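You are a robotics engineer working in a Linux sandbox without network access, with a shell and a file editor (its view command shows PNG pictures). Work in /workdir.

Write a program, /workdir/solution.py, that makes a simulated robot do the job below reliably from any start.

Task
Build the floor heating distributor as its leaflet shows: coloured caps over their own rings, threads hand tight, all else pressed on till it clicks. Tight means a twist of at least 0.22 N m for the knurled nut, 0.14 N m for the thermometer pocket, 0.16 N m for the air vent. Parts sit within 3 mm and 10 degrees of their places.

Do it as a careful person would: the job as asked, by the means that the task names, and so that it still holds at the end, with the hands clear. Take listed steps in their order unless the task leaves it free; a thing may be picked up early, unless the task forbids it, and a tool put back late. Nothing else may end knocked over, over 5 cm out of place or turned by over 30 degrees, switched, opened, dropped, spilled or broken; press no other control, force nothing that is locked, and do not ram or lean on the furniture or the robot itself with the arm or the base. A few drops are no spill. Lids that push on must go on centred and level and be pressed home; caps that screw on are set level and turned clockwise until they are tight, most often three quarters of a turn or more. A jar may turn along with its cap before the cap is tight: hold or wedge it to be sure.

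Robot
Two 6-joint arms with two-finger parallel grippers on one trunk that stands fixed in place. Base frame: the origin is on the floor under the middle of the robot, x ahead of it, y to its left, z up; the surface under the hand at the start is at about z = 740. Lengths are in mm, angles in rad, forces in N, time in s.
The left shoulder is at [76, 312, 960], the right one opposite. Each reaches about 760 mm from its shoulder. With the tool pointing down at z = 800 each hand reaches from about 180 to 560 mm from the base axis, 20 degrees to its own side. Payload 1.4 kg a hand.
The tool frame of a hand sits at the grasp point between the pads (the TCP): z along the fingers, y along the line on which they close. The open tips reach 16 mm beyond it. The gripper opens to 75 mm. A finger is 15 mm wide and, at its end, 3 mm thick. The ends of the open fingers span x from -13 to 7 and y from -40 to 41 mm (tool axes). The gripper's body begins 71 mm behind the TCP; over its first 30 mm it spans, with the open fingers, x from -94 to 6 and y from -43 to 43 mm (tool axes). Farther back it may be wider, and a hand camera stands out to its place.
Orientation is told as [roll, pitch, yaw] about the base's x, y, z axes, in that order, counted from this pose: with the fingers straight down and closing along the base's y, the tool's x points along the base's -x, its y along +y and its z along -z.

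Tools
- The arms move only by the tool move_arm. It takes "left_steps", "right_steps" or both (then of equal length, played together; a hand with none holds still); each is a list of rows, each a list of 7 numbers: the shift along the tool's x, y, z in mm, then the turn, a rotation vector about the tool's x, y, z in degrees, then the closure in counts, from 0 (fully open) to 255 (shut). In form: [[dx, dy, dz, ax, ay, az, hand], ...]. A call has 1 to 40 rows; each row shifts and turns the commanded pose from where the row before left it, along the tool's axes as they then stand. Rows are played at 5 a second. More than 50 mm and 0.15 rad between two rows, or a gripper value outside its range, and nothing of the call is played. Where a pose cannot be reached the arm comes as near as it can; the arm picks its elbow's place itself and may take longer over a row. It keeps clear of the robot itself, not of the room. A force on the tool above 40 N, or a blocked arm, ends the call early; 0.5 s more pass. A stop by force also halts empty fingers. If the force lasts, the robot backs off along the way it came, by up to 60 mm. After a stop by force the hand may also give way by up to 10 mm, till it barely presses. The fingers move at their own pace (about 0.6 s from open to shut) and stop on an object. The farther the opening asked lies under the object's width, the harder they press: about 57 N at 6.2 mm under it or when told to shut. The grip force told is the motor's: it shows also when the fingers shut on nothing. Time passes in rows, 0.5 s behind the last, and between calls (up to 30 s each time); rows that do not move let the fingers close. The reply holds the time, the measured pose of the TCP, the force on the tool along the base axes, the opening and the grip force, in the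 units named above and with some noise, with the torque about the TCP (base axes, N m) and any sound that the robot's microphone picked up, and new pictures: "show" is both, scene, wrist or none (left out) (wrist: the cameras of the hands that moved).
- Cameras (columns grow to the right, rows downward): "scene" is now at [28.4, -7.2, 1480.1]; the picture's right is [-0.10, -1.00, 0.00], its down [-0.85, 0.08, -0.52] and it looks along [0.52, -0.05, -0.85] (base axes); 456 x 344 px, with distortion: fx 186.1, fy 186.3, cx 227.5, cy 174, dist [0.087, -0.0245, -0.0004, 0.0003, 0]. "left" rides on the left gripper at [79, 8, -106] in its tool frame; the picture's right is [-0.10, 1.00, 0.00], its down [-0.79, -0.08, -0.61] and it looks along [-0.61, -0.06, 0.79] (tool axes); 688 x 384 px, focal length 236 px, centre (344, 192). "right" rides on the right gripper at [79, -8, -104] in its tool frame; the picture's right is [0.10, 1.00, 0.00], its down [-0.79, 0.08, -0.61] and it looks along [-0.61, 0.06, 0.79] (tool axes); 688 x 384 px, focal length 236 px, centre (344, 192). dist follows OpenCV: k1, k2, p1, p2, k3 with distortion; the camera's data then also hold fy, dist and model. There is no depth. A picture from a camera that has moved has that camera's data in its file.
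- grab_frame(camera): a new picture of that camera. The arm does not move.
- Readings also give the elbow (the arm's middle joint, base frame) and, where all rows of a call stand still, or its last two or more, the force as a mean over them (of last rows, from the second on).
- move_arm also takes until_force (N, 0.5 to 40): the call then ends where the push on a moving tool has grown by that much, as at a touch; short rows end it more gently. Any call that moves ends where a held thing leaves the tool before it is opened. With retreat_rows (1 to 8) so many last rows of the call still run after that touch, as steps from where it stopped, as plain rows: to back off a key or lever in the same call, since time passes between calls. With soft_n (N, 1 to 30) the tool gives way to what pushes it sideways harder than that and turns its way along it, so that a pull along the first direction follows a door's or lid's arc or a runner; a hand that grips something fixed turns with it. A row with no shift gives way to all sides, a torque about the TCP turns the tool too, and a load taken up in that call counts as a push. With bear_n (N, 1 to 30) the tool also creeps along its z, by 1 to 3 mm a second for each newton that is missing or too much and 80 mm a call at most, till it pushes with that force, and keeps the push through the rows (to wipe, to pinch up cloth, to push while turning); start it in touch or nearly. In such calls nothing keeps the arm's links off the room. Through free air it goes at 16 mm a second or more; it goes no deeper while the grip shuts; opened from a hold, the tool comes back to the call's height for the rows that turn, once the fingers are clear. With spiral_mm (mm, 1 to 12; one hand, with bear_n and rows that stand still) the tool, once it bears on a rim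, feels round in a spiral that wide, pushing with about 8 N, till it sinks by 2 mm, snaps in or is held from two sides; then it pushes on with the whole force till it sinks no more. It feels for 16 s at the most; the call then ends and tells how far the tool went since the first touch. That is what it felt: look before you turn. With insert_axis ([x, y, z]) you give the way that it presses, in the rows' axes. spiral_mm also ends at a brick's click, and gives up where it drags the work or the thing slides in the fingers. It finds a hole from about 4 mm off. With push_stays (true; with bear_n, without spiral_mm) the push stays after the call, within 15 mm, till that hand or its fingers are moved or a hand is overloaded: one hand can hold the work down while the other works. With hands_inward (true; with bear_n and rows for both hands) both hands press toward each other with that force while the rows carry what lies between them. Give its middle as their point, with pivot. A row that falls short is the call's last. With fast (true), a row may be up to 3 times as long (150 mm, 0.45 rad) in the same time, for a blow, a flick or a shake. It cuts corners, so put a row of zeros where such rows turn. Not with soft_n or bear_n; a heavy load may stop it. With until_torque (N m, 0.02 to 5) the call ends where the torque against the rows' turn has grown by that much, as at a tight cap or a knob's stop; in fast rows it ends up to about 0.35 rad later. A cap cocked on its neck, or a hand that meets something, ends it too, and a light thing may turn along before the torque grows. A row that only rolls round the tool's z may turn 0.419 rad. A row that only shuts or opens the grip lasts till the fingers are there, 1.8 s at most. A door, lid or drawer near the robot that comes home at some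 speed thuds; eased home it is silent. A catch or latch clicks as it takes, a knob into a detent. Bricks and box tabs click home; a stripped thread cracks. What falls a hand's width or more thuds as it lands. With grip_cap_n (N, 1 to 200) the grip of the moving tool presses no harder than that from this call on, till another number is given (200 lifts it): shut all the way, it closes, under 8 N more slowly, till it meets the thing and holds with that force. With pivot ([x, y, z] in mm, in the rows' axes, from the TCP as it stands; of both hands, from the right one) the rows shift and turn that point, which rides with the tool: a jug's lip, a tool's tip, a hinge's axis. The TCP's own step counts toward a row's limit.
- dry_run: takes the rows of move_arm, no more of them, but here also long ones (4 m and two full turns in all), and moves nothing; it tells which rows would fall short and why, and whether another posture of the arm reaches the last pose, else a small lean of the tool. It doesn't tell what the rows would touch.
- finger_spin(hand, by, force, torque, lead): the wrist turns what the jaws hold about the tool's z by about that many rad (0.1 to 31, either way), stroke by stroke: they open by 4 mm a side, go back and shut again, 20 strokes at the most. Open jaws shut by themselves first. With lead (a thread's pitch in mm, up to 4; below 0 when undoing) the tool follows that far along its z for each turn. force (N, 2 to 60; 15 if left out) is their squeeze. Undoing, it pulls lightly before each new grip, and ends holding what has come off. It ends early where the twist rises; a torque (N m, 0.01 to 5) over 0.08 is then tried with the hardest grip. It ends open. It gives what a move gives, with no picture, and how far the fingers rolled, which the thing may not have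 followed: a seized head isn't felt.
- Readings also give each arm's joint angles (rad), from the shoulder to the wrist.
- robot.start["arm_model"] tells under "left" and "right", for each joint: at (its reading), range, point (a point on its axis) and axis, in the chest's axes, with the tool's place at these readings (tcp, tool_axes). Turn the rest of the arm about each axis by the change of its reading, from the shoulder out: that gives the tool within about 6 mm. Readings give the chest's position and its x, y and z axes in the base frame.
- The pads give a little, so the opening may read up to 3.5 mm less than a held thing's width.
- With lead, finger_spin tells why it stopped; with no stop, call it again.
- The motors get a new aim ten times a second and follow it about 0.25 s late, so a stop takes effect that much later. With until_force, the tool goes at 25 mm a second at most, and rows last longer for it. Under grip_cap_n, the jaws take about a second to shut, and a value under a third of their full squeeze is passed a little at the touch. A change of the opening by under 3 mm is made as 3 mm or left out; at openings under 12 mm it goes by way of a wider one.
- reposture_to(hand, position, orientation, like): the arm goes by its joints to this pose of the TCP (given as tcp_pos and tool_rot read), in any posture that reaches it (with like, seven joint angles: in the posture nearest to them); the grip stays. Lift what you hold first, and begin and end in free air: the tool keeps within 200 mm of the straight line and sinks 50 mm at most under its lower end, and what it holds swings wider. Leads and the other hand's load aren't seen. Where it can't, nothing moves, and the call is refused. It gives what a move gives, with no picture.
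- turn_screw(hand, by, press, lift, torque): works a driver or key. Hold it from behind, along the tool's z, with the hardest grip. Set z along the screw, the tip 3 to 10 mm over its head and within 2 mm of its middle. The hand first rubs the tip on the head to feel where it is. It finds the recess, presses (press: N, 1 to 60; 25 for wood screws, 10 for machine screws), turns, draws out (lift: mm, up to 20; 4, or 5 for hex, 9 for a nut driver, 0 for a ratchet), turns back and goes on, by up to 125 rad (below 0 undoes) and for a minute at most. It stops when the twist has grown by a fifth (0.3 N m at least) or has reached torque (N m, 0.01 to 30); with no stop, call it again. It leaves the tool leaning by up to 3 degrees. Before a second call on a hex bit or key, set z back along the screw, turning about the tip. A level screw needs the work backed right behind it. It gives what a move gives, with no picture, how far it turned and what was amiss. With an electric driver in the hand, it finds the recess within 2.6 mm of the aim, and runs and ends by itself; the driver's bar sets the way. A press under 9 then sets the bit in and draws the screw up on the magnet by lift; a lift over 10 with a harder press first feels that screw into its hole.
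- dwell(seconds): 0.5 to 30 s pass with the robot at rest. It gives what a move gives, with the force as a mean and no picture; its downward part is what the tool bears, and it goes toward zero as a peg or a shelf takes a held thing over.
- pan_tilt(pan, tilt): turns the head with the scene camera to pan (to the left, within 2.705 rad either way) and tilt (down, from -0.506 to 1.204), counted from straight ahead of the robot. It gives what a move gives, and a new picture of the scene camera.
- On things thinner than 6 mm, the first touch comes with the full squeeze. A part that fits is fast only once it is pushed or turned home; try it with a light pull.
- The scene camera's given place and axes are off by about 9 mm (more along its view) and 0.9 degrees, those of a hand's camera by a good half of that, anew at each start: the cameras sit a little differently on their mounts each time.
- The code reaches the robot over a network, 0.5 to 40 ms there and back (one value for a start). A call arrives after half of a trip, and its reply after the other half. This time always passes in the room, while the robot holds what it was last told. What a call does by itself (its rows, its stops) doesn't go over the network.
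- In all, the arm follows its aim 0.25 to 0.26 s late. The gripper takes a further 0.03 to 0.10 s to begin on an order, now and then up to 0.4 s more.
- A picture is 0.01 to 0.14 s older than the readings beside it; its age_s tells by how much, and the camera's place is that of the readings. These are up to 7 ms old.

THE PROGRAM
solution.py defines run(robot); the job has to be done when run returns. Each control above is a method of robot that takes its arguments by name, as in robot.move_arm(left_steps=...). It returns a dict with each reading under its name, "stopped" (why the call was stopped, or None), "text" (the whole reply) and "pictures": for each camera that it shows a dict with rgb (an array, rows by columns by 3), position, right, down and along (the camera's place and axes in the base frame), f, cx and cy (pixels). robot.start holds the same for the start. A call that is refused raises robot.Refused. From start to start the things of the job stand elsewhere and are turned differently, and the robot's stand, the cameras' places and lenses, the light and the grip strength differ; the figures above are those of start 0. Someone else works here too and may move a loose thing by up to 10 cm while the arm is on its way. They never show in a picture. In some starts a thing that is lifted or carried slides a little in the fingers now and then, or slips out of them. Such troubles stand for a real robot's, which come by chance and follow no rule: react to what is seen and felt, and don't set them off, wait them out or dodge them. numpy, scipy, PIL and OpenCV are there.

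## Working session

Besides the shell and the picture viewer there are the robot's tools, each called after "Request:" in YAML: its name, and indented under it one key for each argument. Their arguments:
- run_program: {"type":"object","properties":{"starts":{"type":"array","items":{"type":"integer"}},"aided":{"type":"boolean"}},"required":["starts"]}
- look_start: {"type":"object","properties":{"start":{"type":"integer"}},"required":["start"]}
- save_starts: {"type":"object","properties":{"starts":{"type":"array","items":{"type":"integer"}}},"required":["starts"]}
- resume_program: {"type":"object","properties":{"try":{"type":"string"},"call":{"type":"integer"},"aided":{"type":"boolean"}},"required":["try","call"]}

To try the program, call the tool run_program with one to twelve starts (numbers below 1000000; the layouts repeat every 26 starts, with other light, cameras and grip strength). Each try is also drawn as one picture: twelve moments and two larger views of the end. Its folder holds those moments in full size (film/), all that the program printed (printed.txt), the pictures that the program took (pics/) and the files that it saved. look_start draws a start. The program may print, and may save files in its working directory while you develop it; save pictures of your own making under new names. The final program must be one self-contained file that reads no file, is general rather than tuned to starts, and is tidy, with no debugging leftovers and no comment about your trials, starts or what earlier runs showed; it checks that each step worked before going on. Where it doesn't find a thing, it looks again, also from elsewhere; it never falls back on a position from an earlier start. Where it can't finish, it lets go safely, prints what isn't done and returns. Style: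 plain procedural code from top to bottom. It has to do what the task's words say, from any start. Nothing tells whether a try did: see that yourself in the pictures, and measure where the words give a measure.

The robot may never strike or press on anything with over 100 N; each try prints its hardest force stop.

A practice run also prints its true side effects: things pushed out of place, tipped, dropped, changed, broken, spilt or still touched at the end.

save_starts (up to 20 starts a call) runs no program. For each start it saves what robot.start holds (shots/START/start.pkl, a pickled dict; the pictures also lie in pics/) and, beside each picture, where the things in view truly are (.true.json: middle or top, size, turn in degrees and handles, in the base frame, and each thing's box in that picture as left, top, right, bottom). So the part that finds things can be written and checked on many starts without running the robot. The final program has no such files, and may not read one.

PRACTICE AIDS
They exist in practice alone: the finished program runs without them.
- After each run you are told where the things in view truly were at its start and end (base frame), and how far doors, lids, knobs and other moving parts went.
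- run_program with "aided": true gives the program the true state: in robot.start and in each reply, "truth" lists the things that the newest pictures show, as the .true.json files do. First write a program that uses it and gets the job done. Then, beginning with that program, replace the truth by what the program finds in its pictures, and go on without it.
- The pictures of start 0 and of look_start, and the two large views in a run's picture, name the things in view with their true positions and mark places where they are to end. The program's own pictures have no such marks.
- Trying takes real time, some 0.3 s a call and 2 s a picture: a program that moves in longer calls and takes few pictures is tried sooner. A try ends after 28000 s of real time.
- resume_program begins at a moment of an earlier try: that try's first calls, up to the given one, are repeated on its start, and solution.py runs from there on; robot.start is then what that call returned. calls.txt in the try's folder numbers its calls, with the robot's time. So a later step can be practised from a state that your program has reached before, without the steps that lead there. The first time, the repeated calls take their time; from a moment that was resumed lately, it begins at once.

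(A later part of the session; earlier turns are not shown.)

```bash
cd /workdir; cat src/c_arm.py src/d_see.py
```

```text
# ------------------------------------------------------------------------------------ the two arms

JOINT_LOW = np.array([-2.583, -1.536, 0.035, -1.536, 0.035, -2.059])
JOINT_HIGH = np.array([3.019, 2.059, 3.054, 1.536, 3.107, 2.059])
LINK_MASS = np.array([0, 1.47, 0.98, 0.47, 0.40, 0.9])
DOWN = np.diag([-1.0, 1, -1])
WRIST = (-44, 0, -166.3)  # in the tool's axes
PLAY = np.r_[[0.6] * 3, [0.002] * 3]  # what the errors below leave unexplained
GIVE = np.array([0.0034, 0.0037, 0.004, 0.112, 0.115, 0.105])  # of each joint under a load, in rad per N m
# How far an arm may differ from its drawing: joint zeros, sag under each joint's load, its foot, its camera.
ERROR_SPREAD = np.r_[[0.04] * 6, 0.001, 0.003, 0.003, 0.01, 0.02, 0.01, 15, 15, 8, [0.02] * 3, [1.2] * 3, [0.006] * 3]


def chain(side, q):
    """The tool's pose for these joint angles, with a point and the axis of each joint."""
    points = np.array([[60, 0, 960], [80, 0, 960], [80, 0, 1224], [20, 0, 1469], [20, 0, 1543], [20, 0, 1543.0]])
    points += 300 * side * EY
    axes = np.array([-side * EZ, EY, EY, EY, -side * EX, EY])
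    R, t = np.eye(3), np.zeros(3)
    for k in range(6):
        step = spin(axes[k] * q[k])
        t, points[k], axes[k] = t + R @ (points[k] - step @ points[k]), R @ points[k] + t, R @ axes[k]
        R = R @ step
    return frame(t, R) @ frame((64, 133.7 * side, 1543), side * 90 * DEG * EX), points, axes


def joints_for(side, T):
    """The elbow-up joint angles for one or many poses of the tool, and by how much the arm is short of straight."""
    wx, wy, wz = (T[..., :3, :] @ (*WRIST, 1) - (60, 300 * side, 960)).T
    heading = np.arctan2(wy, wx)
    cos, sin = np.cos(heading), np.sin(heading)
    x, z = ((cos * a + sin * b, cos * b - sin * a, c) for a, b, c in (T[..., :3, 0].T, T[..., :3, 2].T))
    pitch = np.arctan2(z[0], z[2]) % (2 * np.pi)
    cos, sin = np.cos(pitch), np.sin(pitch)
    out, up = np.hypot(wx, wy) - 20 - 74 * sin, wz - 74 * cos
    upper, fore = 264, np.hypot(60, 245)
    cosine = (out ** 2 + up ** 2 - upper ** 2 - fore ** 2) / (2 * upper * fore)
    bend = np.arccos(np.clip(cosine, -1, 1))
    shoulder = np.arctan2(out, up) - np.arctan2(fore * np.sin(bend), upper + fore * np.cos(bend))
    elbow = bend + np.arctan2(60, 245)
    roll = np.arctan2(x[1] * (sin * z[0] + cos * z[2]) - z[1] * (sin * x[0] + cos * x[2]), cos * x[0] - sin * x[2])
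    q = [-side * heading, shoulder, elbow, pitch - shoulder - elbow, np.arccos(np.clip(-side * z[1], -1, 1)), -side * roll]
    return np.array(q).T, bend - 5 * np.maximum(cosine - 1, 0)


def joint_loads(side, q):
    """The torque of the arm's own weight about each joint, in N m."""
    T, points, axes = chain(side, q)
    centres = np.vstack([(points[:5] + points[1:]) / 2, carry(T, (-25, 0, -85))])
    lever = np.cumsum((centres * LINK_MASS[:, None])[::-1], 0)[::-1] - points * np.cumsum(LINK_MASS[::-1])[::-1, None]
    return 9.81e-3 * (lever[:, 0] * axes[:, 1] - lever[:, 1] * axes[:, 0])


def foot(arm):
    """From the robot's base frame, as this arm has it, to the distributor's frame."""
    shoulder = frame((60, 300 * arm.side, 920))
    return arm.stand @ shoulder @ nudge(arm.errors[12:18]) @ inverse(shoulder)


def true_joints(arm, q):
    return q + arm.errors[:6] + arm.errors[6:12] * joint_loads(arm.side, q)


def true_pose(arm, q):
    """Where the tool truly is when the motors read q."""
    return foot(arm) @ chain(arm.side, true_joints(arm, q))[0] @ arm.local


def motor_joints(arm, T):
    """What the motors must read for the tool to be at T, and the room left to the joints' ends."""
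    q, bend = joints_for(arm.side, inverse(foot(arm)) @ T @ inverse(arm.local))
    read = 2 * q - true_joints(arm, q)
    return read, min((np.minimum(q, read) - JOINT_LOW).min(), (JOINT_HIGH - np.maximum(q, read)).min(),
                     min(bend, bend + read[2] - q[2]) - 0.2)


def room(arm, T):
    return motor_joints(arm, T)[1]


def tool_pose(arm):
    return true_pose(arm, arm.q)


def held_pose(arm):
    return tool_pose(arm) @ arm.hold


def camera_mount(arm):
    return arm.mount @ nudge(arm.errors[18:24])


def shoulder_of(arm):
    return carry(foot(arm), (60, 300 * arm.side, 960))


def heading_to(arm, place):
    away = np.asarray(place[:2]) - shoulder_of(arm)[:2]
    return np.arctan2(away[1], away[0])


def leaning(place, heading, tilt):
    """The tool's pose with level jaws and the fingers leaning from straight down toward the heading."""
    return frame(place, spin(heading * EZ) @ spin(-tilt * EY) @ DOWN)


def new_arm(name, side):
    mount = frame((79.3, 7.6 * side, -106.3), spin((90 + 5.6 * side) * DEG * EZ) @ spin(-37.7 * DEG * EX))
    return Record(name=name, side=side, mount=mount, stand=np.eye(4), errors=np.zeros(24), local=np.eye(4),
                  sightings=[], agreed=0, command=None, parked=False, grip=0, opening=OPEN,
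                  part=None, hold=None, grasped=None, span=0, makeshift=False, taken_from=None)


def listen(job, reply):
    job.clicked |= any(line.startswith('heard') and ('snap' in line or 'click' in line) for line in reply['text'].splitlines())


def take_readings(job, reply):
    job.reply = reply
    listen(job, reply)
    for arm in job.arms:
        roll, pitch, yaw = reply[arm.name + '_tool_rot']
        arm.read = frame(reply[arm.name + '_tcp_pos'], spin(yaw * EZ) @ spin(pitch * EY) @ spin(roll * EX) @ DOWN)
        arm.q = joints_for(arm.side, arm.read)[0]
        arm.width = reply[arm.name + '_gripper_width']
        arm.force = np.array(reply[arm.name + '_contact_force'])
        arm.torque = np.array(reply[arm.name + '_ft_torque'])


def fit_arm(arm):
    """Finds the arm's errors from all pictures in which its camera's true pose was seen."""
    arm.local = np.eye(4)
    for _ in range(3 if len(arm.sightings) < 8 else 1):
        terms = []
        for q, seen, doubt in arm.sightings:
            T, points, axes = chain(arm.side, true_joints(arm, q))
            camera = T @ camera_mount(arm)
            R, place = camera[:3, :3], camera[:3, 3]
            by_joint = np.vstack([R.T @ np.cross(axes, place - points).T, R.T @ axes.T])
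            by_foot = np.block([[R.T, R.T @ np.cross(np.eye(3), place - (60, 300 * arm.side, 920)).T],
                                [np.zeros((3, 3)), R.T]])
            slope = np.hstack([by_joint, by_joint * joint_loads(arm.side, q), by_foot, np.eye(6)])
            miss = change(foot(arm) @ camera, seen) + slope @ arm.errors
            terms.append((slope, miss, np.linalg.inv(doubt + np.diag(PLAY ** 2))))
        trust = np.ones(len(terms))
        for _ in range(6):
            normal = np.diag(ERROR_SPREAD ** -2.0) + sum(t * J.T @ W @ J for t, (J, _, W) in zip(trust, terms))
            errors = np.linalg.solve(normal, sum(t * J.T @ W @ e for t, (J, e, W) in zip(trust, terms)))
            trust = np.array([1 / (1 + (e - J @ errors) @ W @ (e - J @ errors) / 12) for J, e, W in terms])
        arm.errors = errors
    slope, miss, weight = terms[-1]
    mount = camera_mount(arm)
    arm.local = mount @ nudge(PLAY ** 2 * (weight @ (miss - slope @ errors))) @ inverse(mount)


# -------------------------------------------------------------------------------------------- rows

class Trouble(Exception):
    """A step did not go as it should."""


def play(job, arm, aims, rest=1, expected=(), **options):
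    """Commands the joint angles one after another and then rests some rows; a plain number among them is a new opening.

    Tells why the arm was stopped, if that was for one of the expected reasons."""
    poses, grips = [arm.command], []
    for aim in aims:
        arm.grip = arm.grip if np.ndim(aim) else int(np.clip(round(255 * (1 - aim / OPEN)), 0, 255))
        poses += straight(poses[-1], chain(arm.side, aim)[0], 48, 0.148) if np.ndim(aim) else poses[-1:]
        grips += [arm.grip] * (len(poses) - 1 - len(grips))
    poses, grips = poses + poses[-1:] * rest, grips + [arm.grip] * rest
    steps = [change(a, b) for a, b in zip(poses, poses[1:])]
    rows = [[*step[:3].round(4).tolist(), *(step[3:] / DEG).round(5).tolist(), grip] for step, grip in zip(steps, grips)]
    for first in range(0, len(rows), 40):
        last = min(first + 40, len(rows))
        try:
            take_readings(job, job.robot.move_arm(**{arm.name + '_steps': rows[first:last]}, **options))
        except job.robot.Refused as refusal:
            raise Trouble(f'a move was refused: {refusal}') from None
        arm.command, arm.grip = poses[last], grips[last - 1]
        stop = job.reply['stopped'] or ('out of reach' in job.reply['text'] and 'a pose was out of reach')
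        if stop:
            arm.command = arm.read
            if not any(word in stop for word in expected):
                raise Trouble(stop)
            return stop
    if arm.part is not None and arm.grip == 255 and arm.width < 0.5 * arm.span:
        raise Trouble('the part has left the fingers')
    return None


def aim_of(arm):
    return joints_for(arm.side, arm.command)[0]


def straight(A, B, pace, turn=0.13):
    """Poses along the straight way from A to B, pace mm apart at the most."""
    step = change(A, B)
    n = int(max(1, np.ceil(length(step[:3]) / pace), np.ceil(length(step[3:]) / min(turn, pace / 150))))
    return [A @ nudge(step * k / n) for k in range(1, n + 1)]


def swing(arm, q0, q1, pace):
    """Joint angles along the way from q0 to q1 by the joints, with a gentle start and end."""
    ends = [chain(arm.side, q0 + (q1 - q0) * k / 8)[0] for k in range(9)]
    steps = np.array([change(a, b) for a, b in zip(ends, ends[1:])])
    n = int(np.ceil(8 * max(length(steps[:, :3]).max() / pace, length(steps[:, 3:]).max() / 0.125, 0.1)))
    return [q0 + (q1 - q0) * k / n for k in np.r_[0.5:n, n]]


def line(arm, A, B, pace):
    return [motor_joints(arm, T)[0] for T in straight(A, B, pace)]


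def glide(job, arm, goal, pace=10, **options):
    """Moves the tool in a straight line."""
    return play(job, arm, line(arm, true_pose(arm, aim_of(arm)), goal, pace), **options)


def sweep(job, arm, q):
    """Moves the arm by its joints."""
    arm.local, arm.parked = np.eye(4), False
    play(job, arm, swing(arm, aim_of(arm), q, 40))


def levers(arm, q, point):
    """The torque on each joint, in N m, for each newton along x, y and z at the point."""
    _, points, axes = chain(arm.side, true_joints(arm, q))
    return np.cross(axes @ foot(arm)[:3, :3].T, point - carry(foot(arm), points)) / 1000


def pushing(arm, T, point, force):
    """The command at which the soft joints hold the tool at T while it pushes down at the point with this force.

    Where that is too much for the wrist, the push is slanted to relieve it."""
    q = motor_joints(arm, T)[0]
    lever = levers(arm, q, point)
    relief = max(abs(lever[3, 2]) * force - 3.0, 0) * np.sign(lever[3, 2]) / (lever[3, :2] @ lever[3, :2])
    return q + GIVE * (lever @ np.r_[relief * lever[3, :2], -force])


# ------------------------------------------------------------------- fitting solids to picture edges

BLOOM = 0.25  # by how many pixels a thing's rim may seem grown or shrunk


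def lab_of(rgb):
    return cv2.cvtColor(rgb.astype(np.float32) / 255, cv2.COLOR_RGB2Lab)


def slopes_of(rgb):
    smooth = cv2.GaussianBlur(lab_of(rgb), (0, 0), 0.7) * np.float32([1, 1.5, 1.5])
    return cv2.Scharr(smooth, -1, 1, 0) / 32, cv2.Scharr(smooth, -1, 0, 1) / 32


def new_view(picture):
    return Record(rgb=picture['rgb'], focal=np.array([picture['f'], picture.get('fy', picture['f'])]),
                  centre=np.array([picture['cx'], picture['cy']]) - 0.5, dist=picture.get('dist'),
                  slopes=slopes_of(picture['rgb']), masked=np.zeros(picture['rgb'].shape[:2], bool))


def project(view, points):
    """Pixels of points given in the camera's axes."""
    flat = points[..., :2] / np.maximum(points[..., 2:], 1.0)
    if view.dist is not None:
        r2 = np.minimum((flat ** 2).sum(-1, keepdims=True), 4)
        flat = flat * (1 + view.dist[0] * r2 + view.dist[1] * r2 * r2)
    return flat * view.focal + view.centre


def in_sight(view, points):
    """Which points, given in the camera's axes, lie in the free part of the picture."""
    uv = project(view, points)
    ok = (points[:, 2] > 25) & (uv > 2).all(1) & (uv < np.array(view.masked.shape[::-1]) - 3).all(1)
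    ok[ok] = ~view.masked[tuple(uv[ok, ::-1].round().astype(int).T)]
    return ok


def sample(image, uv):
    uv = np.atleast_3d(uv.T).T.astype(np.float32) if uv.ndim == 2 else uv.astype(np.float32)
    return cv2.remap(image, uv[..., 0], uv[..., 1], cv2.INTER_CUBIC, borderMode=cv2.BORDER_CONSTANT)


def cover(view, pieces, T, grow=0):
    """The pixels that the pieces cover; T leads from their axes to the camera's."""
    mask = np.zeros(view.masked.shape, np.uint8)
    for _, low, high in pieces:
        corners = carry(T, np.vstack([low, high]))
        if corners[:, 2].max() > 25:
            uv = np.clip(project(view, corners), -3000, 3000)
            cv2.fillConvexPoly(mask, cv2.convexHull((uv * 8).round().astype(np.int32)), 1, shift=3)
    if grow:
        mask = cv2.dilate(mask, cv2.getStructuringElement(cv2.MORPH_ELLIPSE, (2 * grow + 1,) * 2))
    return mask > 0


def outline(view, shape, T, others=(), spacing=2.5):
    """Samples of the shape's visible edges; others are (shape, pose in the camera's axes) that may hide them."""
    eye = inverse(T)[:3, 3]
    facing = (shape.faces * (eye - shape.ends.mean(1))[:, None]).sum(2) > 0
    rim = facing[:, 0] != facing[:, 1]
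    edge = np.flatnonzero((rim | (facing.all(1) & shape.sharp)) & ((shape.stuff != 'bore') | facing[:, 0]))
    ends = carry(T, shape.ends[edge])
    full = length(ends[:, 1] - ends[:, 0]) * view.focal[0] / np.maximum(ends[:, :, 2].mean(1), 60)
    seen = length(np.diff(project(view, ends), axis=1)[:, 0])
    run = np.r_[0, np.cumsum(np.where(ends[:, :, 2].min(1) > 30, np.minimum(seen, 3 * full), full))] / spacing
    at = np.arange(0.5, run[-1])
    k = np.searchsorted(run, at) - 1
    edge = edge[k]
    along = shape.ends[edge, 1] - shape.ends[edge, 0]
    points = shape.ends[edge, 0] + along * ((at - run[k]) / (run[k + 1] - run[k]))[:, None]
    ok = ~hidden(shape, points, eye)
    whole = max(ok.sum(), 1)
    ok &= in_sight(view, carry(T, points))
    for other, pose in others:
        back = inverse(pose)
        ok[ok] = ~hidden(other, carry(back @ T, points[ok]), back[:3, 3], -0.3)
    edge, along, points = edge[ok], along[ok], points[ok]
    uv = project(view, carry(T, points))
    normal = unit((project(view, carry(T, points + 0.2 * unit(along))) - uv)[:, ::-1] * (1, -1))
    outward = project(view, carry(T, points + 0.2 * shape.faces[edge].sum(1))) - uv
    normal *= np.where((normal * outward).sum(1) < 0, -1, 1)[:, None]
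    return Record(points=points, uv=uv, normal=normal, stuff=shape.stuff[edge], rim=rim[edge], shown=ok.sum() / whole)


def edge_strength(along, across):
    return np.clip(along - 1.5 * across - 0.4, 0, None) / (along + 3)


def edge_maps(view):
    """How much the picture's edges stand out, for eight directions."""
    gx, gy = view.slopes
    maps = []
    for a in np.arange(8) * np.pi / 8:
        cos, sin = np.float32(np.cos(a)), np.float32(np.sin(a))
        strength = cv2.GaussianBlur(edge_strength(length(gx * cos + gy * sin), length(gy * cos - gx * sin)), (0, 0), 1.2)
        maps.append((strength - cv2.blur(strength, (15, 15))) * ~view.masked)
    return np.array(maps)


def directions(normal):
    return (np.arctan2(normal[:, 1], normal[:, 0]) / (np.pi / 8)).round().astype(int) % 8


def crossings(view, uv, normal, reach):
    """The picture's edges that are met along each normal: their offsets and strengths."""
    steps = np.arange(-reach, reach + 0.1, 0.5)
    gx, gy = (sample(slope, uv[:, None] + steps[None, :, None] * normal[:, None]) for slope in view.slopes)
    nx, ny = normal[:, 0, None, None], normal[:, 1, None, None]
    along, across = length(gx * nx + gy * ny), length(gy * nx - gx * ny)
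    before, here, after = along[:, :-2], along[:, 1:-1], along[:, 2:]
    peak = (here > before) & (here >= after)
    offset = steps[1:-1] + peak * 0.25 * (before - after) / np.minimum(before - 2 * here + after, -1e-6)
    return offset, peak * edge_strength(here, across[:, 1:-1])


def settle(sights, spread, blurs):
    """Draws outlines onto the pictures' edges.

    Each sight is (view, A, B, edges): A @ nudge(x) @ B leads from the shape's axes to the camera's, and
    edges(view, T) gives its outline.  Tells x, the share of the outlines that met an edge, and x's precision."""
    x, prior = np.zeros(7), np.diag(np.r_[spread, BLOOM] ** -2.0)
    for blur in blurs:
        terms = []
        for view, A, B, edges in sights:
            o = edges(view, A @ nudge(x) @ B)
            if len(o.uv) >= 6:
                slope = [((project(view, carry(A @ nudge(x[:6] + d) @ B, o.points)) - o.uv) * o.normal).sum(1) / d.sum()
                         for d in np.diag([0.1] * 3 + [0.001] * 3)]
                terms.append((np.array([*slope, o.rim]).T, *crossings(view, o.uv, o.normal, 3 * blur + 1)))
        if not terms:
            return x[:6], 0.0, np.zeros((6, 6))
        slope, offset, strength = (np.vstack(column) for column in zip(*terms))
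        x[6], step = 0, np.zeros(7)
        for _ in range(6):
            miss = offset - (slope @ step)[:, None]
            weight = strength * np.exp(-0.5 * (miss / blur) ** 2)
            total = weight.sum(1) + 1e-9
            trust = total / (total + 0.1) / max(blur, 1)
            precision = slope.T @ (slope * trust[:, None])
            pull = slope.T @ (trust * (weight * miss).sum(1) / total) - prior @ (x + step)
            step += np.linalg.solve(precision + prior, pull)
        x = x + step
    return x[:6], weight.max(1).mean(), precision[:6, :6]


def edges_of(shape, others=(), spacing=2.5):
    return lambda view, T: outline(view, shape, T, others, spacing)


# ------------------------------------------------------------------------------------- calibration

def finger_edges(view, T):
    """The outline of the open fingers: the near edge of each back and the far edge of each pad."""
    z, near, far, thick = FINGER.T
    wires = [(np.c_[near, OPEN / 2 + thick, z], 1), (np.c_[far, np.full(6, OPEN / 2), z][:5], -1)]
    points, normal = [], []
    for wire, outward in wires:
        for side in (1, -1):
            for a, b in zip(wire * (1, side, 1), wire[1:] * (1, side, 1)):
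                (ua, va), (ub, vb) = project(view, carry(T, [a, b]))
                points += list(np.linspace(a, b, 9)[:-1] + (b - a) / 16)
                normal += [unit([vb - va, ua - ub]) * outward * side] * 8
    return Record(points=np.array(points), uv=project(view, carry(T, points)), normal=np.array(normal), rim=np.zeros(len(points)))


def fit_mount(arm, pictures):
    """Finds where the camera sits from how it sees the open fingers, the one dark thing in all pictures."""
    light = np.percentile([p['rgb'].max(2) for p in pictures], 80, axis=0).astype(np.uint8)
    view = new_view(dict(pictures[0], rgb=np.dstack([light] * 3)))
    light = cv2.GaussianBlur(np.log(light + np.float32(20)), (0, 0), 1.5)
    to_camera = inverse(arm.mount)
    o = finger_edges(view, to_camera)
    shifts = np.stack(np.meshgrid(*[np.arange(-22, 23, 2.0)] * 3), -1).reshape(-1, 3)
    uv = project(view, carry(to_camera, o.points) + shifts[:, None])
    contrast = sample(light, uv + 3 * o.normal) - sample(light, uv - 3 * o.normal)
    to_camera = shifted(to_camera, shifts[contrast.mean(1).argmax()])
    x, fit, _ = settle([(view, np.eye(4), to_camera, finger_edges)], [5] * 3 + [0.003] * 3, (3, 2, 1.2, 0.8, 0.8))
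    if fit > 0.4:
        arm.mount = inverse(nudge(x) @ to_camera)
    return fit > 0.4


def find_stand(picture):
    """The robot's base frame in the distributor's frame, from the green board in the scene picture."""
    view = new_view(picture)
    axes = np.array([picture['right'], picture['down'], picture['along']]).T
    cell, x0, y0 = 5.0, 200.0, -900.0
    x, y = np.meshgrid(np.arange(x0, 1150, cell), np.arange(y0, 900, cell), indexing='ij')
    ground = np.stack([x, y, np.full(x.shape, 749.0)], -1)
    lab = sample(lab_of(view.rgb), project(view, (ground - picture['position']) @ axes))
    green = cv2.GaussianBlur(np.clip(-lab[..., 1] - 0.15 * lab[..., 2], -6, 6), (0, 0), 1)
    best = (-np.inf,)
    for yaw in np.arange(-15, 16) * DEG:
        i, j = np.meshgrid(np.arange(-70, 71), np.arange(-120, 121), indexing='ij')
        u, v = cell * (i * np.cos(yaw) + j * np.sin(yaw)), cell * (j * np.cos(yaw) - i * np.sin(yaw))
        outside = np.maximum.reduce([BOARD[0] - u, u - BOARD[1], BOARD[2] - v, v - BOARD[3]])
        pattern = -np.tanh(outside / 8) * np.exp(-(outside / 40) ** 2) * np.clip((120 - u) / 40, 0, 1)
        score = cv2.filter2D(green, -1, pattern.astype(np.float32), borderType=cv2.BORDER_CONSTANT)
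        i, j = np.unravel_index(score.argmax(), score.shape)
        best = max(best, (score[i, j], x0 + cell * i, y0 + cell * j, yaw))
    return inverse(frame((best[1], best[2], 749), best[3] * EZ))


def search_fixture(view, camera, reach=36):
    """The likeliest poses of the camera near a rough one, by sliding the fixture's outline over the picture."""
    maps = [np.pad(strength, reach + 50) for strength in edge_maps(view)]
    o = outline(view, FIXTURE, inverse(camera), spacing=6)
    bins = directions(o.normal)
    size, found = 2 * reach + 1, []
    for roll in np.arange(-6, 6.1, 1.5) * DEG:
        for ahead in (-24, -12, 0, 12, 24):
            tried = camera @ nudge([0, 0, ahead, 0, 0, roll])
            uv = np.clip(project(view, carry(inverse(tried), o.points)).round().astype(int) + 50,
                         0, np.array(view.masked.shape[::-1]) + 99)
            score = sum((maps[k][v:v + size, u:u + size] for k, (u, v) in zip(bins, uv)), np.zeros((size, size), np.float32))
            v, u = np.unravel_index(score.argmax(), score.shape)
            found.append((score.max(), tried @ nudge([0, 0, 0, (v - reach) / 290, (reach - u) / 290, 0])))
    return [pose for _, pose in sorted(found, key=lambda item: -item[0])[:4]]


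def locate_camera(job, arm, view):
    """Corrects the arm's errors by the fixture's edges in this view; tells whether they were seen."""
    camera = true_pose(arm, view.q) @ camera_mount(arm)
    others = [(part.kind.shape, inverse(camera) @ part.pose) for part in job.parts if part.pose is not None]
    others += [(arm.part.kind.shape, inverse(camera_mount(arm)) @ arm.hold)] if arm.part else []
    edges = edges_of(FIXTURE, others, 3)
    if len(edges(view, inverse(camera)).uv) < 60:
        return False
    start, fit = camera, 0
    if arm.agreed >= 3:
        x, fit, precision = settle([(view, np.eye(4), inverse(camera), edges)], [2] * 3 + [0.007] * 3, (2.5, 1.5, 1, 0.8))
    if fit < 0.28 and arm.part is None:
        fits = [(*settle([(view, np.eye(4), inverse(start), edges)], [15] * 3 + [0.05] * 3, (5, 3, 2, 1.2, 0.8, 0.8)), start)
                for start in search_fixture(view, camera)]
        x, fit, precision, start = max(fits, key=lambda item: item[1])
    view.fit = fit  #DBG
    seen = start @ inverse(nudge(x)) if fit else camera
    near = length(change(camera, seen)[:3]) < 7
    if fit < (0.22 if near and arm.agreed >= 3 else 0.3):
        return False
    arm.agreed += near
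    doubt = np.linalg.inv(precision / 4 + np.diag([30.0 ** -2] * 3 + [0.1 ** -2] * 3))
    arm.sightings.append((view.q, seen, doubt))
    fit_arm(arm)
    return True


def hand_view(arm, picture, q, width):
    view = new_view(picture)
    view.q, view.masked = q, cover(view, gripper(width), inverse(arm.mount), 3)
    return view


def shoot(job, arm):
    reply = job.robot.grab_frame(camera=arm.name)
    listen(job, reply)
    return reply['pictures'][arm.name], arm.q, arm.width


def place_view(job, arm, view):
    """Gives the view its camera's true pose and its shade of grey."""
    view.camera, view.slopes = true_pose(arm, view.q) @ camera_mount(arm), None
    view.grey = job.grey = grey_of(view, job.grey)
    return view


def look(job, arm):
    view = hand_view(arm, *shoot(job, arm))
    locate_camera(job, arm, view)  #FIN
    located = locate_camera(job, arm, view)  #DBG
    dbg(job, 'look', arm=arm.name, located=located, fit=getattr(view, 'fit', 0), tool=tool_pose(arm), mount=camera_mount(arm), width=arm.width)  #DBG
    return place_view(job, arm, view)
```

```bash
cd /workdir; cat src/e_find.py src/f_plan.py
```

```text
# --------------------------------------------------------------------------------- finding the parts

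# Hue and its tolerance in degrees, and the least saturation, from logarithms of the colours' ratios.
TINTS = {'red': (8, 18, 0.3), 'orange': (46, 14, 0.3), 'brass': (73, 14, 0.27), 'yellow': (82, 11, 0.5),
         'green': (135, 24, 0.22), 'blue': (235, 25, 0.22)}
BOARD_TINT = np.float32([-0.1, 0, -0.03])
SURE, LIKELY = 0.72, 0.42  # how well a part has to match the pictures


def log_colours(rgb):
    return np.log(cv2.GaussianBlur(rgb.astype(np.float32), (0, 0), 0.6) + 8)


def grey_of(view, earlier):
    """The colour that a grey as bright as the board has in this view."""
    points = np.mgrid[-150:150:20, -410:470:20, 1:2].reshape(3, -1).T.astype(float)
    points = points[in_sight(view, carry(inverse(view.camera), points))]
    points = points[~hidden(FIXTURE, points, view.camera[:3, 3])]
    colours = log_colours(view.rgb)
    if len(points) < 50:
        return earlier - earlier[1] + np.median(colours[~view.masked][:, 1])
    return np.median(sample(colours, project(view, carry(inverse(view.camera), points)))[0], 0) - BOARD_TINT


def tints(view, stuffs):
    """How much each pixel looks like each stuff."""
    def ramp(x, width):
        return np.clip(0.5 + x / width, 0, 1)

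    r, g, b = cv2.split(log_colours(view.rgb) - view.grey)
    saturation, hue = cv2.cartToPolar(r - g, g - b, angleInDegrees=True)
    maps = {stuff: ramp(spread - abs((hue - own + 180) % 360 - 180), 8) * ramp(saturation - least, 0.12)
            for stuff, (own, spread, least) in TINTS.items() if stuff in stuffs}
    maps['steel'] = ramp(0.075 - saturation, 0.06) * ramp(g + 1.1, 0.4)
    maps['black'] = ramp(-g - 0.65, 0.6) * ramp(0.2 - saturation, 0.1)
    return maps


def patch(view, point, radius, stuff, coarsest=0.0):
    """The piece of a view around a point, with pixels at least so many mm wide there."""
    ahead = carry(inverse(view.camera), point)
    per_mm = view.focal[0] / max(ahead[2], 60)
    half = radius * per_mm * length(ahead) / max(ahead[2], 60) + 8
    size = np.array(view.masked.shape[::-1])
    (u0, v0), (u1, v1) = (np.clip(project(view, ahead) + sign * half, 16 * (sign > 0), size - 16 * (sign < 0)).astype(int)
                          for sign in (-1, 1))
    full = np.array([u1 - u0, v1 - v0])
    size = np.ceil(full / max(1, coarsest * per_mm)).astype(int)
    rgb, masked = (cv2.resize(image[v0:v1, u0:u1], size, interpolation=cv2.INTER_AREA)
                   for image in (view.rgb, view.masked * np.uint8(255)))
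    piece = Record(rgb=rgb, masked=masked > 0, focal=view.focal * size / full, dist=None, slopes=slopes_of(rgb),
                   centre=(view.centre - (u0, v0) + 0.5) * size / full - 0.5, camera=view.camera, grey=view.grey)
    piece.tint, piece.others, piece.light = tints(piece, [stuff])[stuff], [], log_colours(rgb).max(2)
    return piece


def best_views(views, point, count=3):
    """The views that show the point best: from near, with little in the way."""
    around = point + 12 * np.array([EX, -EX, EY, -EY, EZ])
    ranked = []
    for view in views:
        shown = in_sight(view, carry(inverse(view.camera), around)) & ~hidden(FIXTURE, around, view.camera[:3, 3])
        if shown.sum() >= 3:
            ranked.append((length(view.camera[:3, 3] - point) * (6 - shown.sum()) ** 0.7, len(ranked), view))
    return [view for *_, view in sorted(ranked)[:count]]


def patches_at(job, views, point, radius, stuff, but=None):
    """Pieces of the views around a point, each with the things that may hide what lies there."""
    things = [(FIXTURE, frame(-1.5 * EZ))] + [(part.kind.shape, part.pose) for part in job.parts
                                       if part.pose is not None and part is not but and length(part.pose[:3, 3] - point) < 200]
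    pieces = [patch(view, point, radius, stuff) for view in views]
    for piece in pieces:
        piece.others = [(shape, inverse(piece.camera) @ pose) for shape, pose in things]
    return pieces


def bores_shown(piece, kind, T):
    """How well the bores that face the camera show as dark holes: from -1 to 1, and 0 if none faces it."""
    for stuff, low, high in kind.shape.pieces:
        low, high = carry(T, low), carry(T, high)
        centre = high.mean(0)
        if stuff == 'bore' and angle(high[0] - low[0], -centre) < 72 * DEG and in_sight(piece, centre[None])[0]:
            if not any(hidden(other, carry(inverse(at), [centre]), inverse(at)[:3, 3], -0.3)[0] for other, at in piece.others):
                hole, rim = (np.median(sample(piece.light, project(piece, high + step * unit(high - centre))))
                             for step in (-2.2, 2.2))
                return np.clip(5 * (rim - hole - (0.55 if kind.stuff == 'black' else 0.2)), -1, 1)
    return 0


def match(pieces, kind, pose):
    """How well the part in this pose explains the edges and colours."""
    marks, weights, shown = [], [], 0
    for piece in pieces:
        T = inverse(piece.camera) @ pose
        o = outline(piece, kind.shape, T, piece.others, 1.5)
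        own = o.rim & (o.stuff == kind.stuff)
        if own.sum() >= 12:
            offset, strength = crossings(piece, o.uv, o.normal, 2.5)
            edges = np.average((strength * np.exp(-0.5 * (offset / 1.1) ** 2)).max(1), weights=0.3 + o.rim)
            inside, outside = (sample(piece.tint, o.uv[own] + step * o.normal[own]).mean() for step in (-2, 2.5))
            marks.append(edges + 0.4 * (inside - outside) + 0.14 * bores_shown(piece, kind, T))
            weights.append(own.sum())
            shown += o.shown
    return np.average(marks, weights=weights) * min(1, shown / 0.45) if marks else 0.0


def refine(pieces, kind, pose, spread, axes=np.eye(3)):
    """The pose drawn onto the edges; spread tells how far it may shift along these axes and turn about them."""
    at = frame(middle(kind, pose), axes)
    sights = [(piece, inverse(piece.camera) @ at, inverse(at) @ pose, edges_of(kind.shape, piece.others, 1.8))
              for piece in pieces]
    return at @ nudge(settle(sights, spread, (2.5, 1.5, 1, 0.8))[0]) @ inverse(at) @ pose


def fit_part(pieces, kind, pose):
    """The match and pose of a part near this pose: as it rests there, or leaning if that is clearly better."""
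    flat = refine(pieces, kind, pose, (5, 5, 0.3, 0.01, 0.01, 0.2))
    leant = refine(pieces, kind, flat, (3, 3, 2, 0.15, 0.15, 0.15))
    marks, lean = [match(pieces, kind, T) for T in (flat, leant)], angle(flat[:3, 2], leant[:3, 2])
    gain = marks[1] - marks[0] - 0.03 - 0.1 * lean
    return (marks[0] + gain, leant) if gain > 0 and lean > 5 * DEG else (marks[0], flat)


def rest_poses(kind, place):
    """The poses in which a part of this kind may lie about the place."""
    poses = []
    for tilt in kind.rests:
        period = 360 if 0 < tilt < 180 else {'pocket': 60, 'handle': 180}.get(kind.name, 1)
        poses += [resting(kind, place, yaw * DEG, tilt * DEG) for yaw in range(0, period, 15)]
    if kind.height < 25:
        for yaw in np.arange(4) * np.pi / 2:
            away = 22 * np.array([np.cos(yaw), np.sin(yaw)])
            if ground(place[:2] - away) > ground(place[:2] + away):
                poses += [resting(kind, place, yaw, tilt * DEG) for tilt in (24, 204)]
    if kind.name in HOLDERS:
        poses += [frame((*hole, 2.5)) for hole in holes(kind.name) if length(hole - place[:2]) < 25]
    return poses


def identify(job, views, kinds, place, but=None):
    """For each of the kinds, the best match and pose of such a part near the place."""
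    views = best_views(views, place)
    if not views:
        return []
    radius = max(kind.reach for kind in kinds) + 22
    shifts = np.mgrid[-14:15:2, -14:15:2, 0:1].reshape(3, -1).T
    coarse = [patch(view, place, radius, kinds[0].stuff, 1.2) for view in views]
    for piece in coarse:
        piece.edges = edge_maps(piece)
        ahead = carry(inverse(piece.camera), place + np.vstack([np.zeros(3), shifts]))
        piece.shifts = project(piece, ahead[1:]) - project(piece, ahead[0])
    fine, found = patches_at(job, views, place, radius, kinds[0].stuff, but), []
    for kind in kinds:
        tried = []
        for pose in rest_poses(kind, place):
            score = np.zeros(len(shifts))
            for piece in coarse:
                o = outline(piece, kind.shape, inverse(piece.camera) @ pose, spacing=3)
                own = o.rim & (o.stuff == kind.stuff)
                if own.sum() >= 5:
                    uv = o.uv + piece.shifts[:, None]
                    u, v = np.clip(uv.round().astype(int), 0, np.array(piece.masked.shape[::-1]) - 1).T
                    inside, outside = (sample(piece.tint, uv[:, own] + step * o.normal[own]).mean(1)
                                       for step in (-2, 2.5))
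                    score += 2 * piece.edges[directions(o.normal)[:, None], v, u].mean(0) + 0.5 * (inside - outside)
            tried.append((score.max() / len(coarse), shifted(pose, shifts[score.argmax()])))
        tried.sort(key=lambda item: -item[0])
        picks = []
        for score, pose in tried:
            if len(picks) < 3 and score > max(0.12, 0.7 * tried[0][0]) and all(
                    angle(pose[:3, 2], other[:3, 2]) > 0.3 or kind.name == 'handle' for other in picks):
                picks.append(pose)
        if picks:
            fits = [fit_part(fine, kind, pose) for pose in picks]
            mark, pose = max(fits, key=lambda fit: fit[0] + 0.05 * (kind.height < 24 and fit[1][2, 2] > 0.8))
            if not hidden(FIXTURE, carry(pose, [0.8 * kind.height * EZ]), 2000 * EZ)[0]:
                found.append((mark, pose, kind))
    return found


def coloured_spots(job, views, stuffs):
    """For each stuff, the places on the bench over which the views agree that there is some of it, the surest first."""
    x, y = np.mgrid[BENCH[0]:BENCH[1]:4, BENCH[2]:BENCH[3]:4]
    points = np.stack([x, y, x * 0], -1)
    floor = np.where((abs(x) < 20) & (abs(y) < 185), BAR_TOP, ground(points))
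    layers = np.vstack([points + (floor + height)[..., None] * EZ for height in (12, 40)[:1 + ('steel' in stuffs)]])
    votes, voters = {stuff: 0 for stuff in stuffs}, 0
    known = distributor() + [piece for piece in board() if piece[0] == 'bore']
    known += [piece for part in job.parts if part.pose is not None for piece in moved(part.kind.shape.pieces, part.pose)]
    for view in views:
        to_camera = inverse(view.camera)
        free = (~view.masked & ~cover(view, known, to_camera, 2)).astype(np.float32)
        ahead = carry(to_camera, layers).astype(np.float32)
        uv, maps = project(view, ahead), tints(view, stuffs)
        weight = np.clip(sample(free, uv), 0, 1) * (ahead[..., 2] > 40) * (300 / (length(ahead) + 100)) ** 2
        weight *= 0.15 if view.grey[1] > np.log(235) else 1  # glare
        voters = voters + weight
        for stuff in stuffs:
            votes[stuff] = votes[stuff] + weight * sample(maps[stuff], uv)
    spots = {}
    for stuff in stuffs:
        share = cv2.GaussianBlur(votes[stuff] / (voters + 0.08), (0, 0), 1.0 if stuff == 'black' else 1.5)
        share = (share * ((layers[..., 0] < 20) | (abs(layers[..., 1]) > 230)))[:len(layers if stuff == 'steel' else x)]
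        peaks = np.argwhere((share == cv2.dilate(share, np.ones((9, 9), np.uint8))) & (share > 0.15))
        spots[stuff] = [layers[i, j] + 5 * EZ for i, j in sorted(peaks, key=lambda ij: -share[tuple(ij)])[:20]]
    return spots


def overlapping(kind, pose, other):
    """Whether a part in this pose would lie where the other one is."""
    axes = [carry(T, np.outer(np.linspace(0.15, 0.85, 5) * k.height, EZ)) for k, T in ((kind, pose), (other.kind, other.pose))]
    return length(axes[0][:, None] - axes[1]).min() < 12


def take_found(job, found, least):
    """Gives the best of the found poses to parts whose places are not known."""
    for mark, pose, kind in sorted(found, key=lambda item: -item[0]):
        part = next((part for part in missing(job) if part.kind is kind), None)
        if part and mark > least and not any(other.pose is not None and overlapping(kind, pose, other) for other in job.parts):
            part.pose = pose
            part.mark = mark  #DBG


def missing(job):
    return [part for part in job.parts if part.pose is None and part.arm is None]


def find_parts(job, views, least=LIKELY):
    """Looks in the views for all parts whose places are not known: by their colours, a nut also by its dark hole."""
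    for cues in ({stuff: stuff for stuff in (*TINTS, 'steel')}, {'steel': 'black'}, {'black': 'black'}):
        cues = {stuff: cue for stuff, cue in cues.items() if any(part.kind.stuff == stuff for part in missing(job))}
        spots, found = coloured_spots(job, views, list(cues.values())) if cues else {}, []
        for stuff, cue in cues.items():
            for place in spots[cue]:
                kinds = {part.kind.name: part.kind for part in missing(job) if part.kind.stuff == stuff}
                if kinds and not any(part.pose is not None and length((middle(part.kind, part.pose) - place)[:2])
                                     < 0.7 * part.kind.reach for part in job.parts):
                    doubt = 0.06 * sum(length((place - spot)[:2]) < 25 for spot in job.empty_spots)
                    found += [(mark - doubt, *rest) for mark, *rest in identify(job, views, list(kinds.values()), place)]
                    take_found(job, found, SURE)
        take_found(job, found, least)
        job.found = getattr(job, 'found', []) + found  #DBG


# ------------------------------------------------------------------------- where the hand has room

CELL, MAP_CORNER, MAP_SIZE = 2.0, np.array([-720.0, -900.0]), (500, 900)


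def hand_points():
    """Points on the hand's skin: x, y, z in the tool's axes, and how y grows with the held width and the opening."""
    points = []
    sections = np.array([(16, 3, -4, 1.2), *FINGER, (-70, 9, -62, 26)])[::-1]
    for z in (16, 13, 8, 2, -5, -13, -21, -30, -40, -50, -60):
        near, far, thick = (np.interp(z, sections[:, 0], column) for column in sections.T[1:])
        for x in (near, far):
            for side in (1, -1):
                points += [(x, 0, z, side / 2, 0), (x, side * thick, z, 0, side / 2)]
                points += [(x, side * thick / 2, z, side / 4, side / 4)] if thick > 7 else []
    profile = [(x, -69) for x in np.linspace(-96, 9, 8)] + [(x, z) for x in (-96, 9) for z in (-86, -103)]
    points += [(x, y, z, 0, 0) for x, z in profile for y in np.linspace(-52, 52, 9)]
    points += [(x, y, z, 0, 0) for x, z in ((-85, -135), (-85, -175), (30, -104), (50, -102)) for y in (-24, -8, 8, 24)]
    camera = frame((79.3, 0, -106.3), -37.7 * DEG * EY)
    return np.array(points + [(*carry(camera, (x, y, z)), 0, 0) for x in (-15, 0, 15) for z in (-18, 7)
                              for y in (-24, -8, 8, 24)], np.float32)


HAND = hand_points()


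def height_map(job, but=()):
    """How high things stand on the table: grown by a little, and by a good margin."""
    pieces = FIXTURE.pieces + block('leaflet', 160, 300, -900, 900, 0, 400) + block('cloth', -420, 160, 630, 900, 0, 115)
    for part in job.parts:
        if part.pose is not None and not any(part is other for other in but):
            pieces = pieces + moved(part.kind.shape.pieces, part.pose)
    heights = np.full(MAP_SIZE, TABLE, np.float32)
    for corners in sorted((np.vstack(piece[1:]) for piece in pieces), key=lambda corners: corners[:, 2].max()):
        cells = ((corners[:, 1::-1] - MAP_CORNER[::-1]) / CELL * 8).round().astype(np.int32)
        cv2.fillConvexPoly(heights, cv2.convexHull(cells), float(corners[:, 2].max()), shift=3)
    return np.stack([cv2.dilate(heights, cv2.getStructuringElement(cv2.MORPH_ELLIPSE, (size, size))) for size in (3, 9)])


def headroom(heights, tools, width, opening, points=HAND):
    """For each pose of the tool, how far the hand stays above each of the two height maps."""
    jaw = tools[:, :3, 1:2]
    axes = np.concatenate([tools[:, :3, :3], jaw * np.reshape(width, (-1, 1, 1)), jaw * np.reshape(opening, (-1, 1, 1))], 2)
    places = (axes.reshape(-1, 5).astype(np.float32) @ points.T).reshape(len(tools), 3, len(points))
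    places += tools[:, :3, 3:].astype(np.float32)
    i, j = (np.clip((places[:, k] - np.float32(MAP_CORNER[k] - CELL / 2)) / CELL, 0, MAP_SIZE[k] - 1).astype(np.int32)
            for k in (0, 1))
    cells = i * MAP_SIZE[1] + j
    return [(places[:, 2] - layer.take(cells)).min(1) for layer in heights]


def leeway(arm, tools):
    """For each pose of the tool, how far the arm stays from its joints' ends and, at 200 mm a rad, from the trunk."""
    tools = inverse(foot(arm)) @ tools
    q, bend = joints_for(arm.side, tools)
    read = q - arm.errors[:6]
    left = np.minimum(np.minimum(q, read) - JOINT_LOW, JOINT_HIGH - np.maximum(q, read)).min(1) - 0.04
    left = np.minimum(left, (bend - max(arm.errors[2], 0) - 0.32) / 2)
    skin = np.array([(*WRIST, 1), (79, 8 * arm.side, -106, 1), (-44, 0, -100, 1), (0, 0, 0, 1)])
    heading, pitch = -arm.side * q[:, 0], q[:, 1:4].sum(1)
    x, y, z = (tools[:, :3] @ skin.T).transpose(1, 2, 0)
    last = (np.sin(pitch) * np.cos(heading), np.sin(pitch) * np.sin(heading), np.cos(pitch))
    x, y, z = (np.vstack([c, c[0] - 74 * along]) for c, along in zip((x, y, z), last))
    box = np.hypot(np.maximum(x - 187, 0), np.maximum(z - 866, 0))
    post = np.hypot(np.maximum(np.hypot(x - 60, y - 300 * arm.side) - 83, 0), np.maximum(z - 958, 0))
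    apart = np.minimum(box, post) - np.array([[20], [16], [62], [30], [45]]) - 12
    return np.minimum(left, apart.min(0) / 200)


def awkwardness(arm, heights, tools, width, opening, lift):
    """A cost for coming down to each pose of the tool from so much higher; infinite where that can't be done."""
    width, opening = np.broadcast_to(width, len(tools)), np.broadcast_to(opening, len(tools))
    left = leeway(arm, tools)
    ok = np.flatnonzero(left > 0)
    left[ok] = np.minimum(left[ok], leeway(arm, frame(lift * EZ) @ tools[ok]))
    ok, cost = np.flatnonzero(left > 0), np.full(len(tools), np.inf)
    for batch in np.split(ok, np.arange(1500, len(ok), 1500)):
        near, wide = headroom(heights, tools[batch], width[batch], opening[batch])
        cost[batch] = np.where(near > 1.5, 0.12 * np.maximum(5 - near, 0) + 0.35 * (wide < 1), np.inf)
    return cost + 1.5 * np.maximum(0.2 - left, 0) + 1.2 * abs(tools[:, 2, 1]) + 0.15 * (1 + tools[:, 2, 2])


# ------------------------------------------------------------------------ how parts can be held

# Where the jaws may take a part: a point, the axis of the part along which they close, width, opening and a cost.
ROUND_GRIPS = {
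    'insert': [(38, EY, 13.2, 32, 0), (12, EY, 14.6, 34, 0.2), (30, EZ, 60, 73, 0.5)],
    'nut': [(11.5, EY, 34, 47, 0), (7, EY, 34, 47, 0.05)],
    **{colour: [(12.5, EY, 36, 49, 0), (9, EY, 36, 49, 0.05)] for colour in COLOURS},
    'pocket': [(35, EY, 24, 38, 0), (38.5, EY, 24, 38, 0.1), (15, EY, 11.2, 36, 0.3), (21, EZ, 42, 55, 0.3)],
    'dial': [(37.5, EY, 41.4, 54, 0), (18, EY, 5.4, 52, 0.3)],
    'vent': [(37, EY, 31.6, 45, 0), (33, EZ, 66, 75, 0.6)],
    'tip': [(10.5, EY, 16.6, 30, 0), (8, EY, 16.6, 30, 0.02), (5.5, EY, 16.6, 30, 0.1)]}
GRIPS = {name: [(height * EZ, *rest) for height, *rest in grips] for name, grips in ROUND_GRIPS.items()}
GRIPS['handle'] = [(14 * EZ, EY, 59.4, 73, 0), (9 * EZ, EX, 17.6, 31, 0.1), ((0, 22, 13.9), EZ, 20.2, 36, 0.3),
                   ((0, 26, 13.9), EZ, 20.2, 36, 0.4)]
PADS = (((-1, 0, 9), 0), ((-1, 0, 12), 0.15))  # points of the pads in the tool's axes, with a cost
# In tight places: shifts of the hand along the tool's x and z, and by how much less the jaws open.
SQUEEZES = [(x, z, less) for x in (-4.5, 0, 3) for z in (0, -2.5) for less in (0, 5)]
PITCHES = sorted({*range(0, 360, 6), *range(51, 360, 90)})
# The tilts in which a part may be set down, with a cost for those in which it may roll or topple.
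PLACINGS = {'insert': {0: 0.1, 81: 0.4}, 'pocket': {75: 0.05, 90: 0, 180: 0.1}, 'dial': {60: 0.2, 90: 0.4, 180: 0},
            'vent': {90: 0.2}, 'handle': {0: 0, 90: 0}, **{name: {0: 0, 90: 0.7, 180: 0} for name in ('nut', 'tip', *COLOURS)}}


def inside(shape, points, margin):
    return any(((points @ planes[:, :3].T - planes[:, 3]).max(1) < margin).any() for planes in shape.planes)


def holds_of(kind):
    """All ways to hold the kind of part: the tool's pose in the part's axes, width, opening and cost."""
    if kind.holds is None:
        rows, inner = [], HAND[HAND[:, 3] ** 2 == 0.25]
        for (point, jaw, width, opening, cost), (pad, extra) in product(GRIPS[kind.name], PADS):
            for sign, pitch in product((1, -1) if jaw[2] else (1,), [0] if jaw[2] and kind.name != 'handle' else PITCHES):
                tool = frame(point, sign * np.cross(EY, jaw) * np.pi / 2) @ leaning((0, 0, 0), 0, pitch * DEG) @ frame(-np.array(pad))
                if not inside(kind.shape, carry(tool, inner[:, :3] + inner[:, 3:4] * (width + 5) * EY), 1.2):
                    rows.append((tool, width, opening, cost + extra))
        kind.holds = Record(**dict(zip(('tool', 'width', 'opening', 'cost'), map(np.array, zip(*rows)))))
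    return kind.holds


def spins_of(kind, step):
    """The turns about its own axis that leave a part as it is."""
    return np.array([frame(turn=a * DEG * EZ) for a in range(0, 360, 180 if kind.name == 'handle' else step)])


def pairings(poses, spins, tools, slant):
    """Those poses of a part, spins and holds that bring the fingers down on it with the jaws about level."""
    spun = poses[:, None] @ spins
    down, jaw = (spun[:, :, 2, :3] @ tools[:, :3, k].T for k in (2, 1))
    i, j, k = np.nonzero((down < -0.42) & (abs(jaw) < slant))
    return i, k, spun[i, j] @ tools[k]


def seatings(arm, heights, seat, tools, width, opening):
    """The ways to bring a part that is held in one of these ways to its seat: hold, tool's pose and cost."""
    _, k, poses = pairings(raised(seat.pose, seat.loose * (seat.twist > 0))[None], spins_of(seat.kind, 5), tools, 0.2)
    k, poses = k[poses[:, 2, 0] < 0], poses[poses[:, 2, 0] < 0]
    cost = awkwardness(arm, heights, poses, np.take(width, k), np.take(opening, k), seat.clear + 5 - seat.pose[2, 3] - seat.loose)
    away = unit(seat.pose[:2, 3] - shoulder_of(arm)[:2])
    return k, poses, cost + 0.6 * abs(poses[:, :2, 1] @ away) + 0.8 * seat.clicks * (1 + poses[:, 2, 2])


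def free_spots(kind, heights):
    """Places on the board and the table where the part has room to lie."""
    flat = ((heights[0] <= 0) & (heights[1] == cv2.erode(heights[0], np.ones((5, 5))))).astype(np.uint8)
    x, y = (np.indices(MAP_SIZE).T * CELL + MAP_CORNER).T
    space = cv2.distanceTransform(flat, cv2.DIST_L2, 3) * CELL * ((x > BENCH[0] + 65) & (x < -60) & (abs(y) < 520))
    spots = []
    while space.max() > 0.8 * kind.reach and len(spots) < 70:
        at = np.unravel_index(np.minimum(space, 90).argmax(), MAP_SIZE)
        spots.append((x[at], y[at], heights[0][at], space[at]))
        cv2.circle(space, at[::-1], int(52 / CELL), 0, -1)
    return np.array(spots).reshape(-1, 4)


def rests_of(kind):
    """The poses in which the part may be set down on a floor at the origin, and their costs."""
    rests = [(resting(kind, (100, 0), yaw * DEG, tilt * DEG), cost) for tilt, cost in PLACINGS[kind.name].items()
             for yaw in range(0, 360 if tilt % 180 else 180 if kind.name == 'handle' else 1, 15)]
    return np.array([shifted(pose, -100 * EX) for pose, _ in rests]), np.array([cost for _, cost in rests])


def new_plan(job, part, seat, but=()):
    """What it costs to get the part to its seat, from each way in which each arm can hold it."""
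    plan = Record(part=part, seat=seat, heights=height_map(job, (part, *but)), spots=None)
    holds = holds_of(part.kind)
    plan.held = np.full((2, len(holds.cost)), np.inf)
    for arm, costs in zip(job.arms, plan.held):
        k, _, cost = seatings(arm, plan.heights, seat, holds.tool, holds.width, holds.opening)
        np.minimum.at(costs, k, cost)
    return plan


def add_detours(job, plan):
    """Extends the plan by setting the part down and taking it anew, as often as that helps."""
    kind, holds = plan.part.kind, holds_of(plan.part.kind)
    plan.spots, (plan.rests, extra) = free_spots(kind, plan.heights), rests_of(kind)
    i, k, tools = pairings(plan.rests, spins_of(kind, 15), holds.tool, 0.2)
    clear = headroom(np.zeros((1, *MAP_SIZE), np.float32), tools, holds.width[k], holds.opening[k], HAND[::3])[0] > -5
    i, k, tools, links = i[clear], k[clear], tools[clear], [np.zeros((3, 0))]
    for n, spot in enumerate(plan.spots):
        for a, arm in enumerate(job.arms):
            if length(spot[:2] - shoulder_of(arm)[:2]) < 620:
                cost = awkwardness(arm, plan.heights, frame(spot[:3]) @ tools, holds.width[k], holds.opening[k], 40)
                links.append(np.array([n * len(extra) + i, a * len(holds.cost) + k, cost])[:, cost < np.inf])
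    rest, hold, cost = np.hstack(links)
    rest, hold, held = rest.astype(int), hold.astype(int), plan.held.reshape(-1)
    setting = (1 + extra + 0.008 * np.maximum(70 - plan.spots[:, 3:], 0)).ravel()
    for _ in range(6):
        lying = np.full(len(setting), np.inf)
        np.minimum.at(lying, rest, setting[rest] + cost + np.tile(holds.cost, 2)[hold] + held[hold])
        np.minimum.at(held, hold, cost + lying[rest])
    plan.lying = lying.reshape(-1, len(extra))


def unlike(poses, pose):
    """How differently the poses are turned than this one, in units of about 16 degrees."""
    return length((poses - pose)[:, :3, :3].reshape(-1, 9)) / 0.4


def choose_grasp(job, plan, near=None):
    """The best way to take the part from where it lies; one close to the grasp named as near is preferred."""
    holds, best = holds_of(plan.part.kind), Record(cost=np.inf, awkward=np.inf)
    _, k, tools = pairings(plan.part.pose[None], spins_of(plan.part.kind, 5), holds.tool, 0.55)
    for (x, z, less), (arm, held) in product([(0, 0, 0), *SQUEEZES], zip(job.arms, plan.held)):
        makeshift = bool(x or z or less)
        if makeshift and (plan.spots is None or best.awkward < 0.9 and not best.makeshift):
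            break
        ok = held[k] < np.inf
        j, poses = k[ok], tools[ok] @ frame((x, 0, z))
        awkward = awkwardness(arm, plan.heights, poses, holds.width[j], holds.opening[j] - less, 40)
        cost = awkward + holds.cost[j] + held[j] + 0.5 * makeshift + 0.03 * (abs(x) + less - 2 * z)
        cost += 0.15 * abs(poses[:, :2, 1] @ unit(plan.part.pose[:2, 3] - shoulder_of(arm)[:2]))
        for failed in plan.part.failed:
            cost += 0.7 * np.exp(-unlike(poses, failed))
        if near:
            cost += 0.3 * np.minimum(unlike(poses, near.tool) + (arm is not near.arm), 1)
        if len(cost) and cost.min() < best.cost:
            n = cost.argmin()
            best = Record(cost=cost[n], awkward=awkward[n], makeshift=makeshift, arm=arm, tool=poses[n],
                          width=holds.width[j[n]], opening=holds.opening[j[n]] - less)
    return best


def choose_seating(arm, plan):
    """The cost and the part's pose at the seat, for the part as the arm now holds it."""
    _, tools, cost = seatings(arm, plan.heights, plan.seat, inverse(arm.hold)[None], [arm.span], [arm.opening])
    return (cost.min(), tools[cost.argmin()] @ arm.hold) if len(cost) else (np.inf, None)


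def choose_place(arm, plan):
    """The cost and the pose in which to set down the part as the arm now holds it."""
    i, _, tools = pairings(plan.rests, spins_of(plan.part.kind, 5), inverse(arm.hold)[None], 0.5)
    best, here = (np.inf, None), tool_pose(arm)
    for spot, lying in zip(plan.spots, np.minimum(plan.lying, 50)):
        poses = frame(spot[:3]) @ tools
        cost = awkwardness(arm, plan.heights, poses, arm.span, arm.opening, 40) + lying[i] + length(spot[:2] - here[:2, 3]) / 3000
        if len(cost) and cost.min() < best[0]:
            best = cost.min(), poses[cost.argmin()] @ arm.hold
    return best
```

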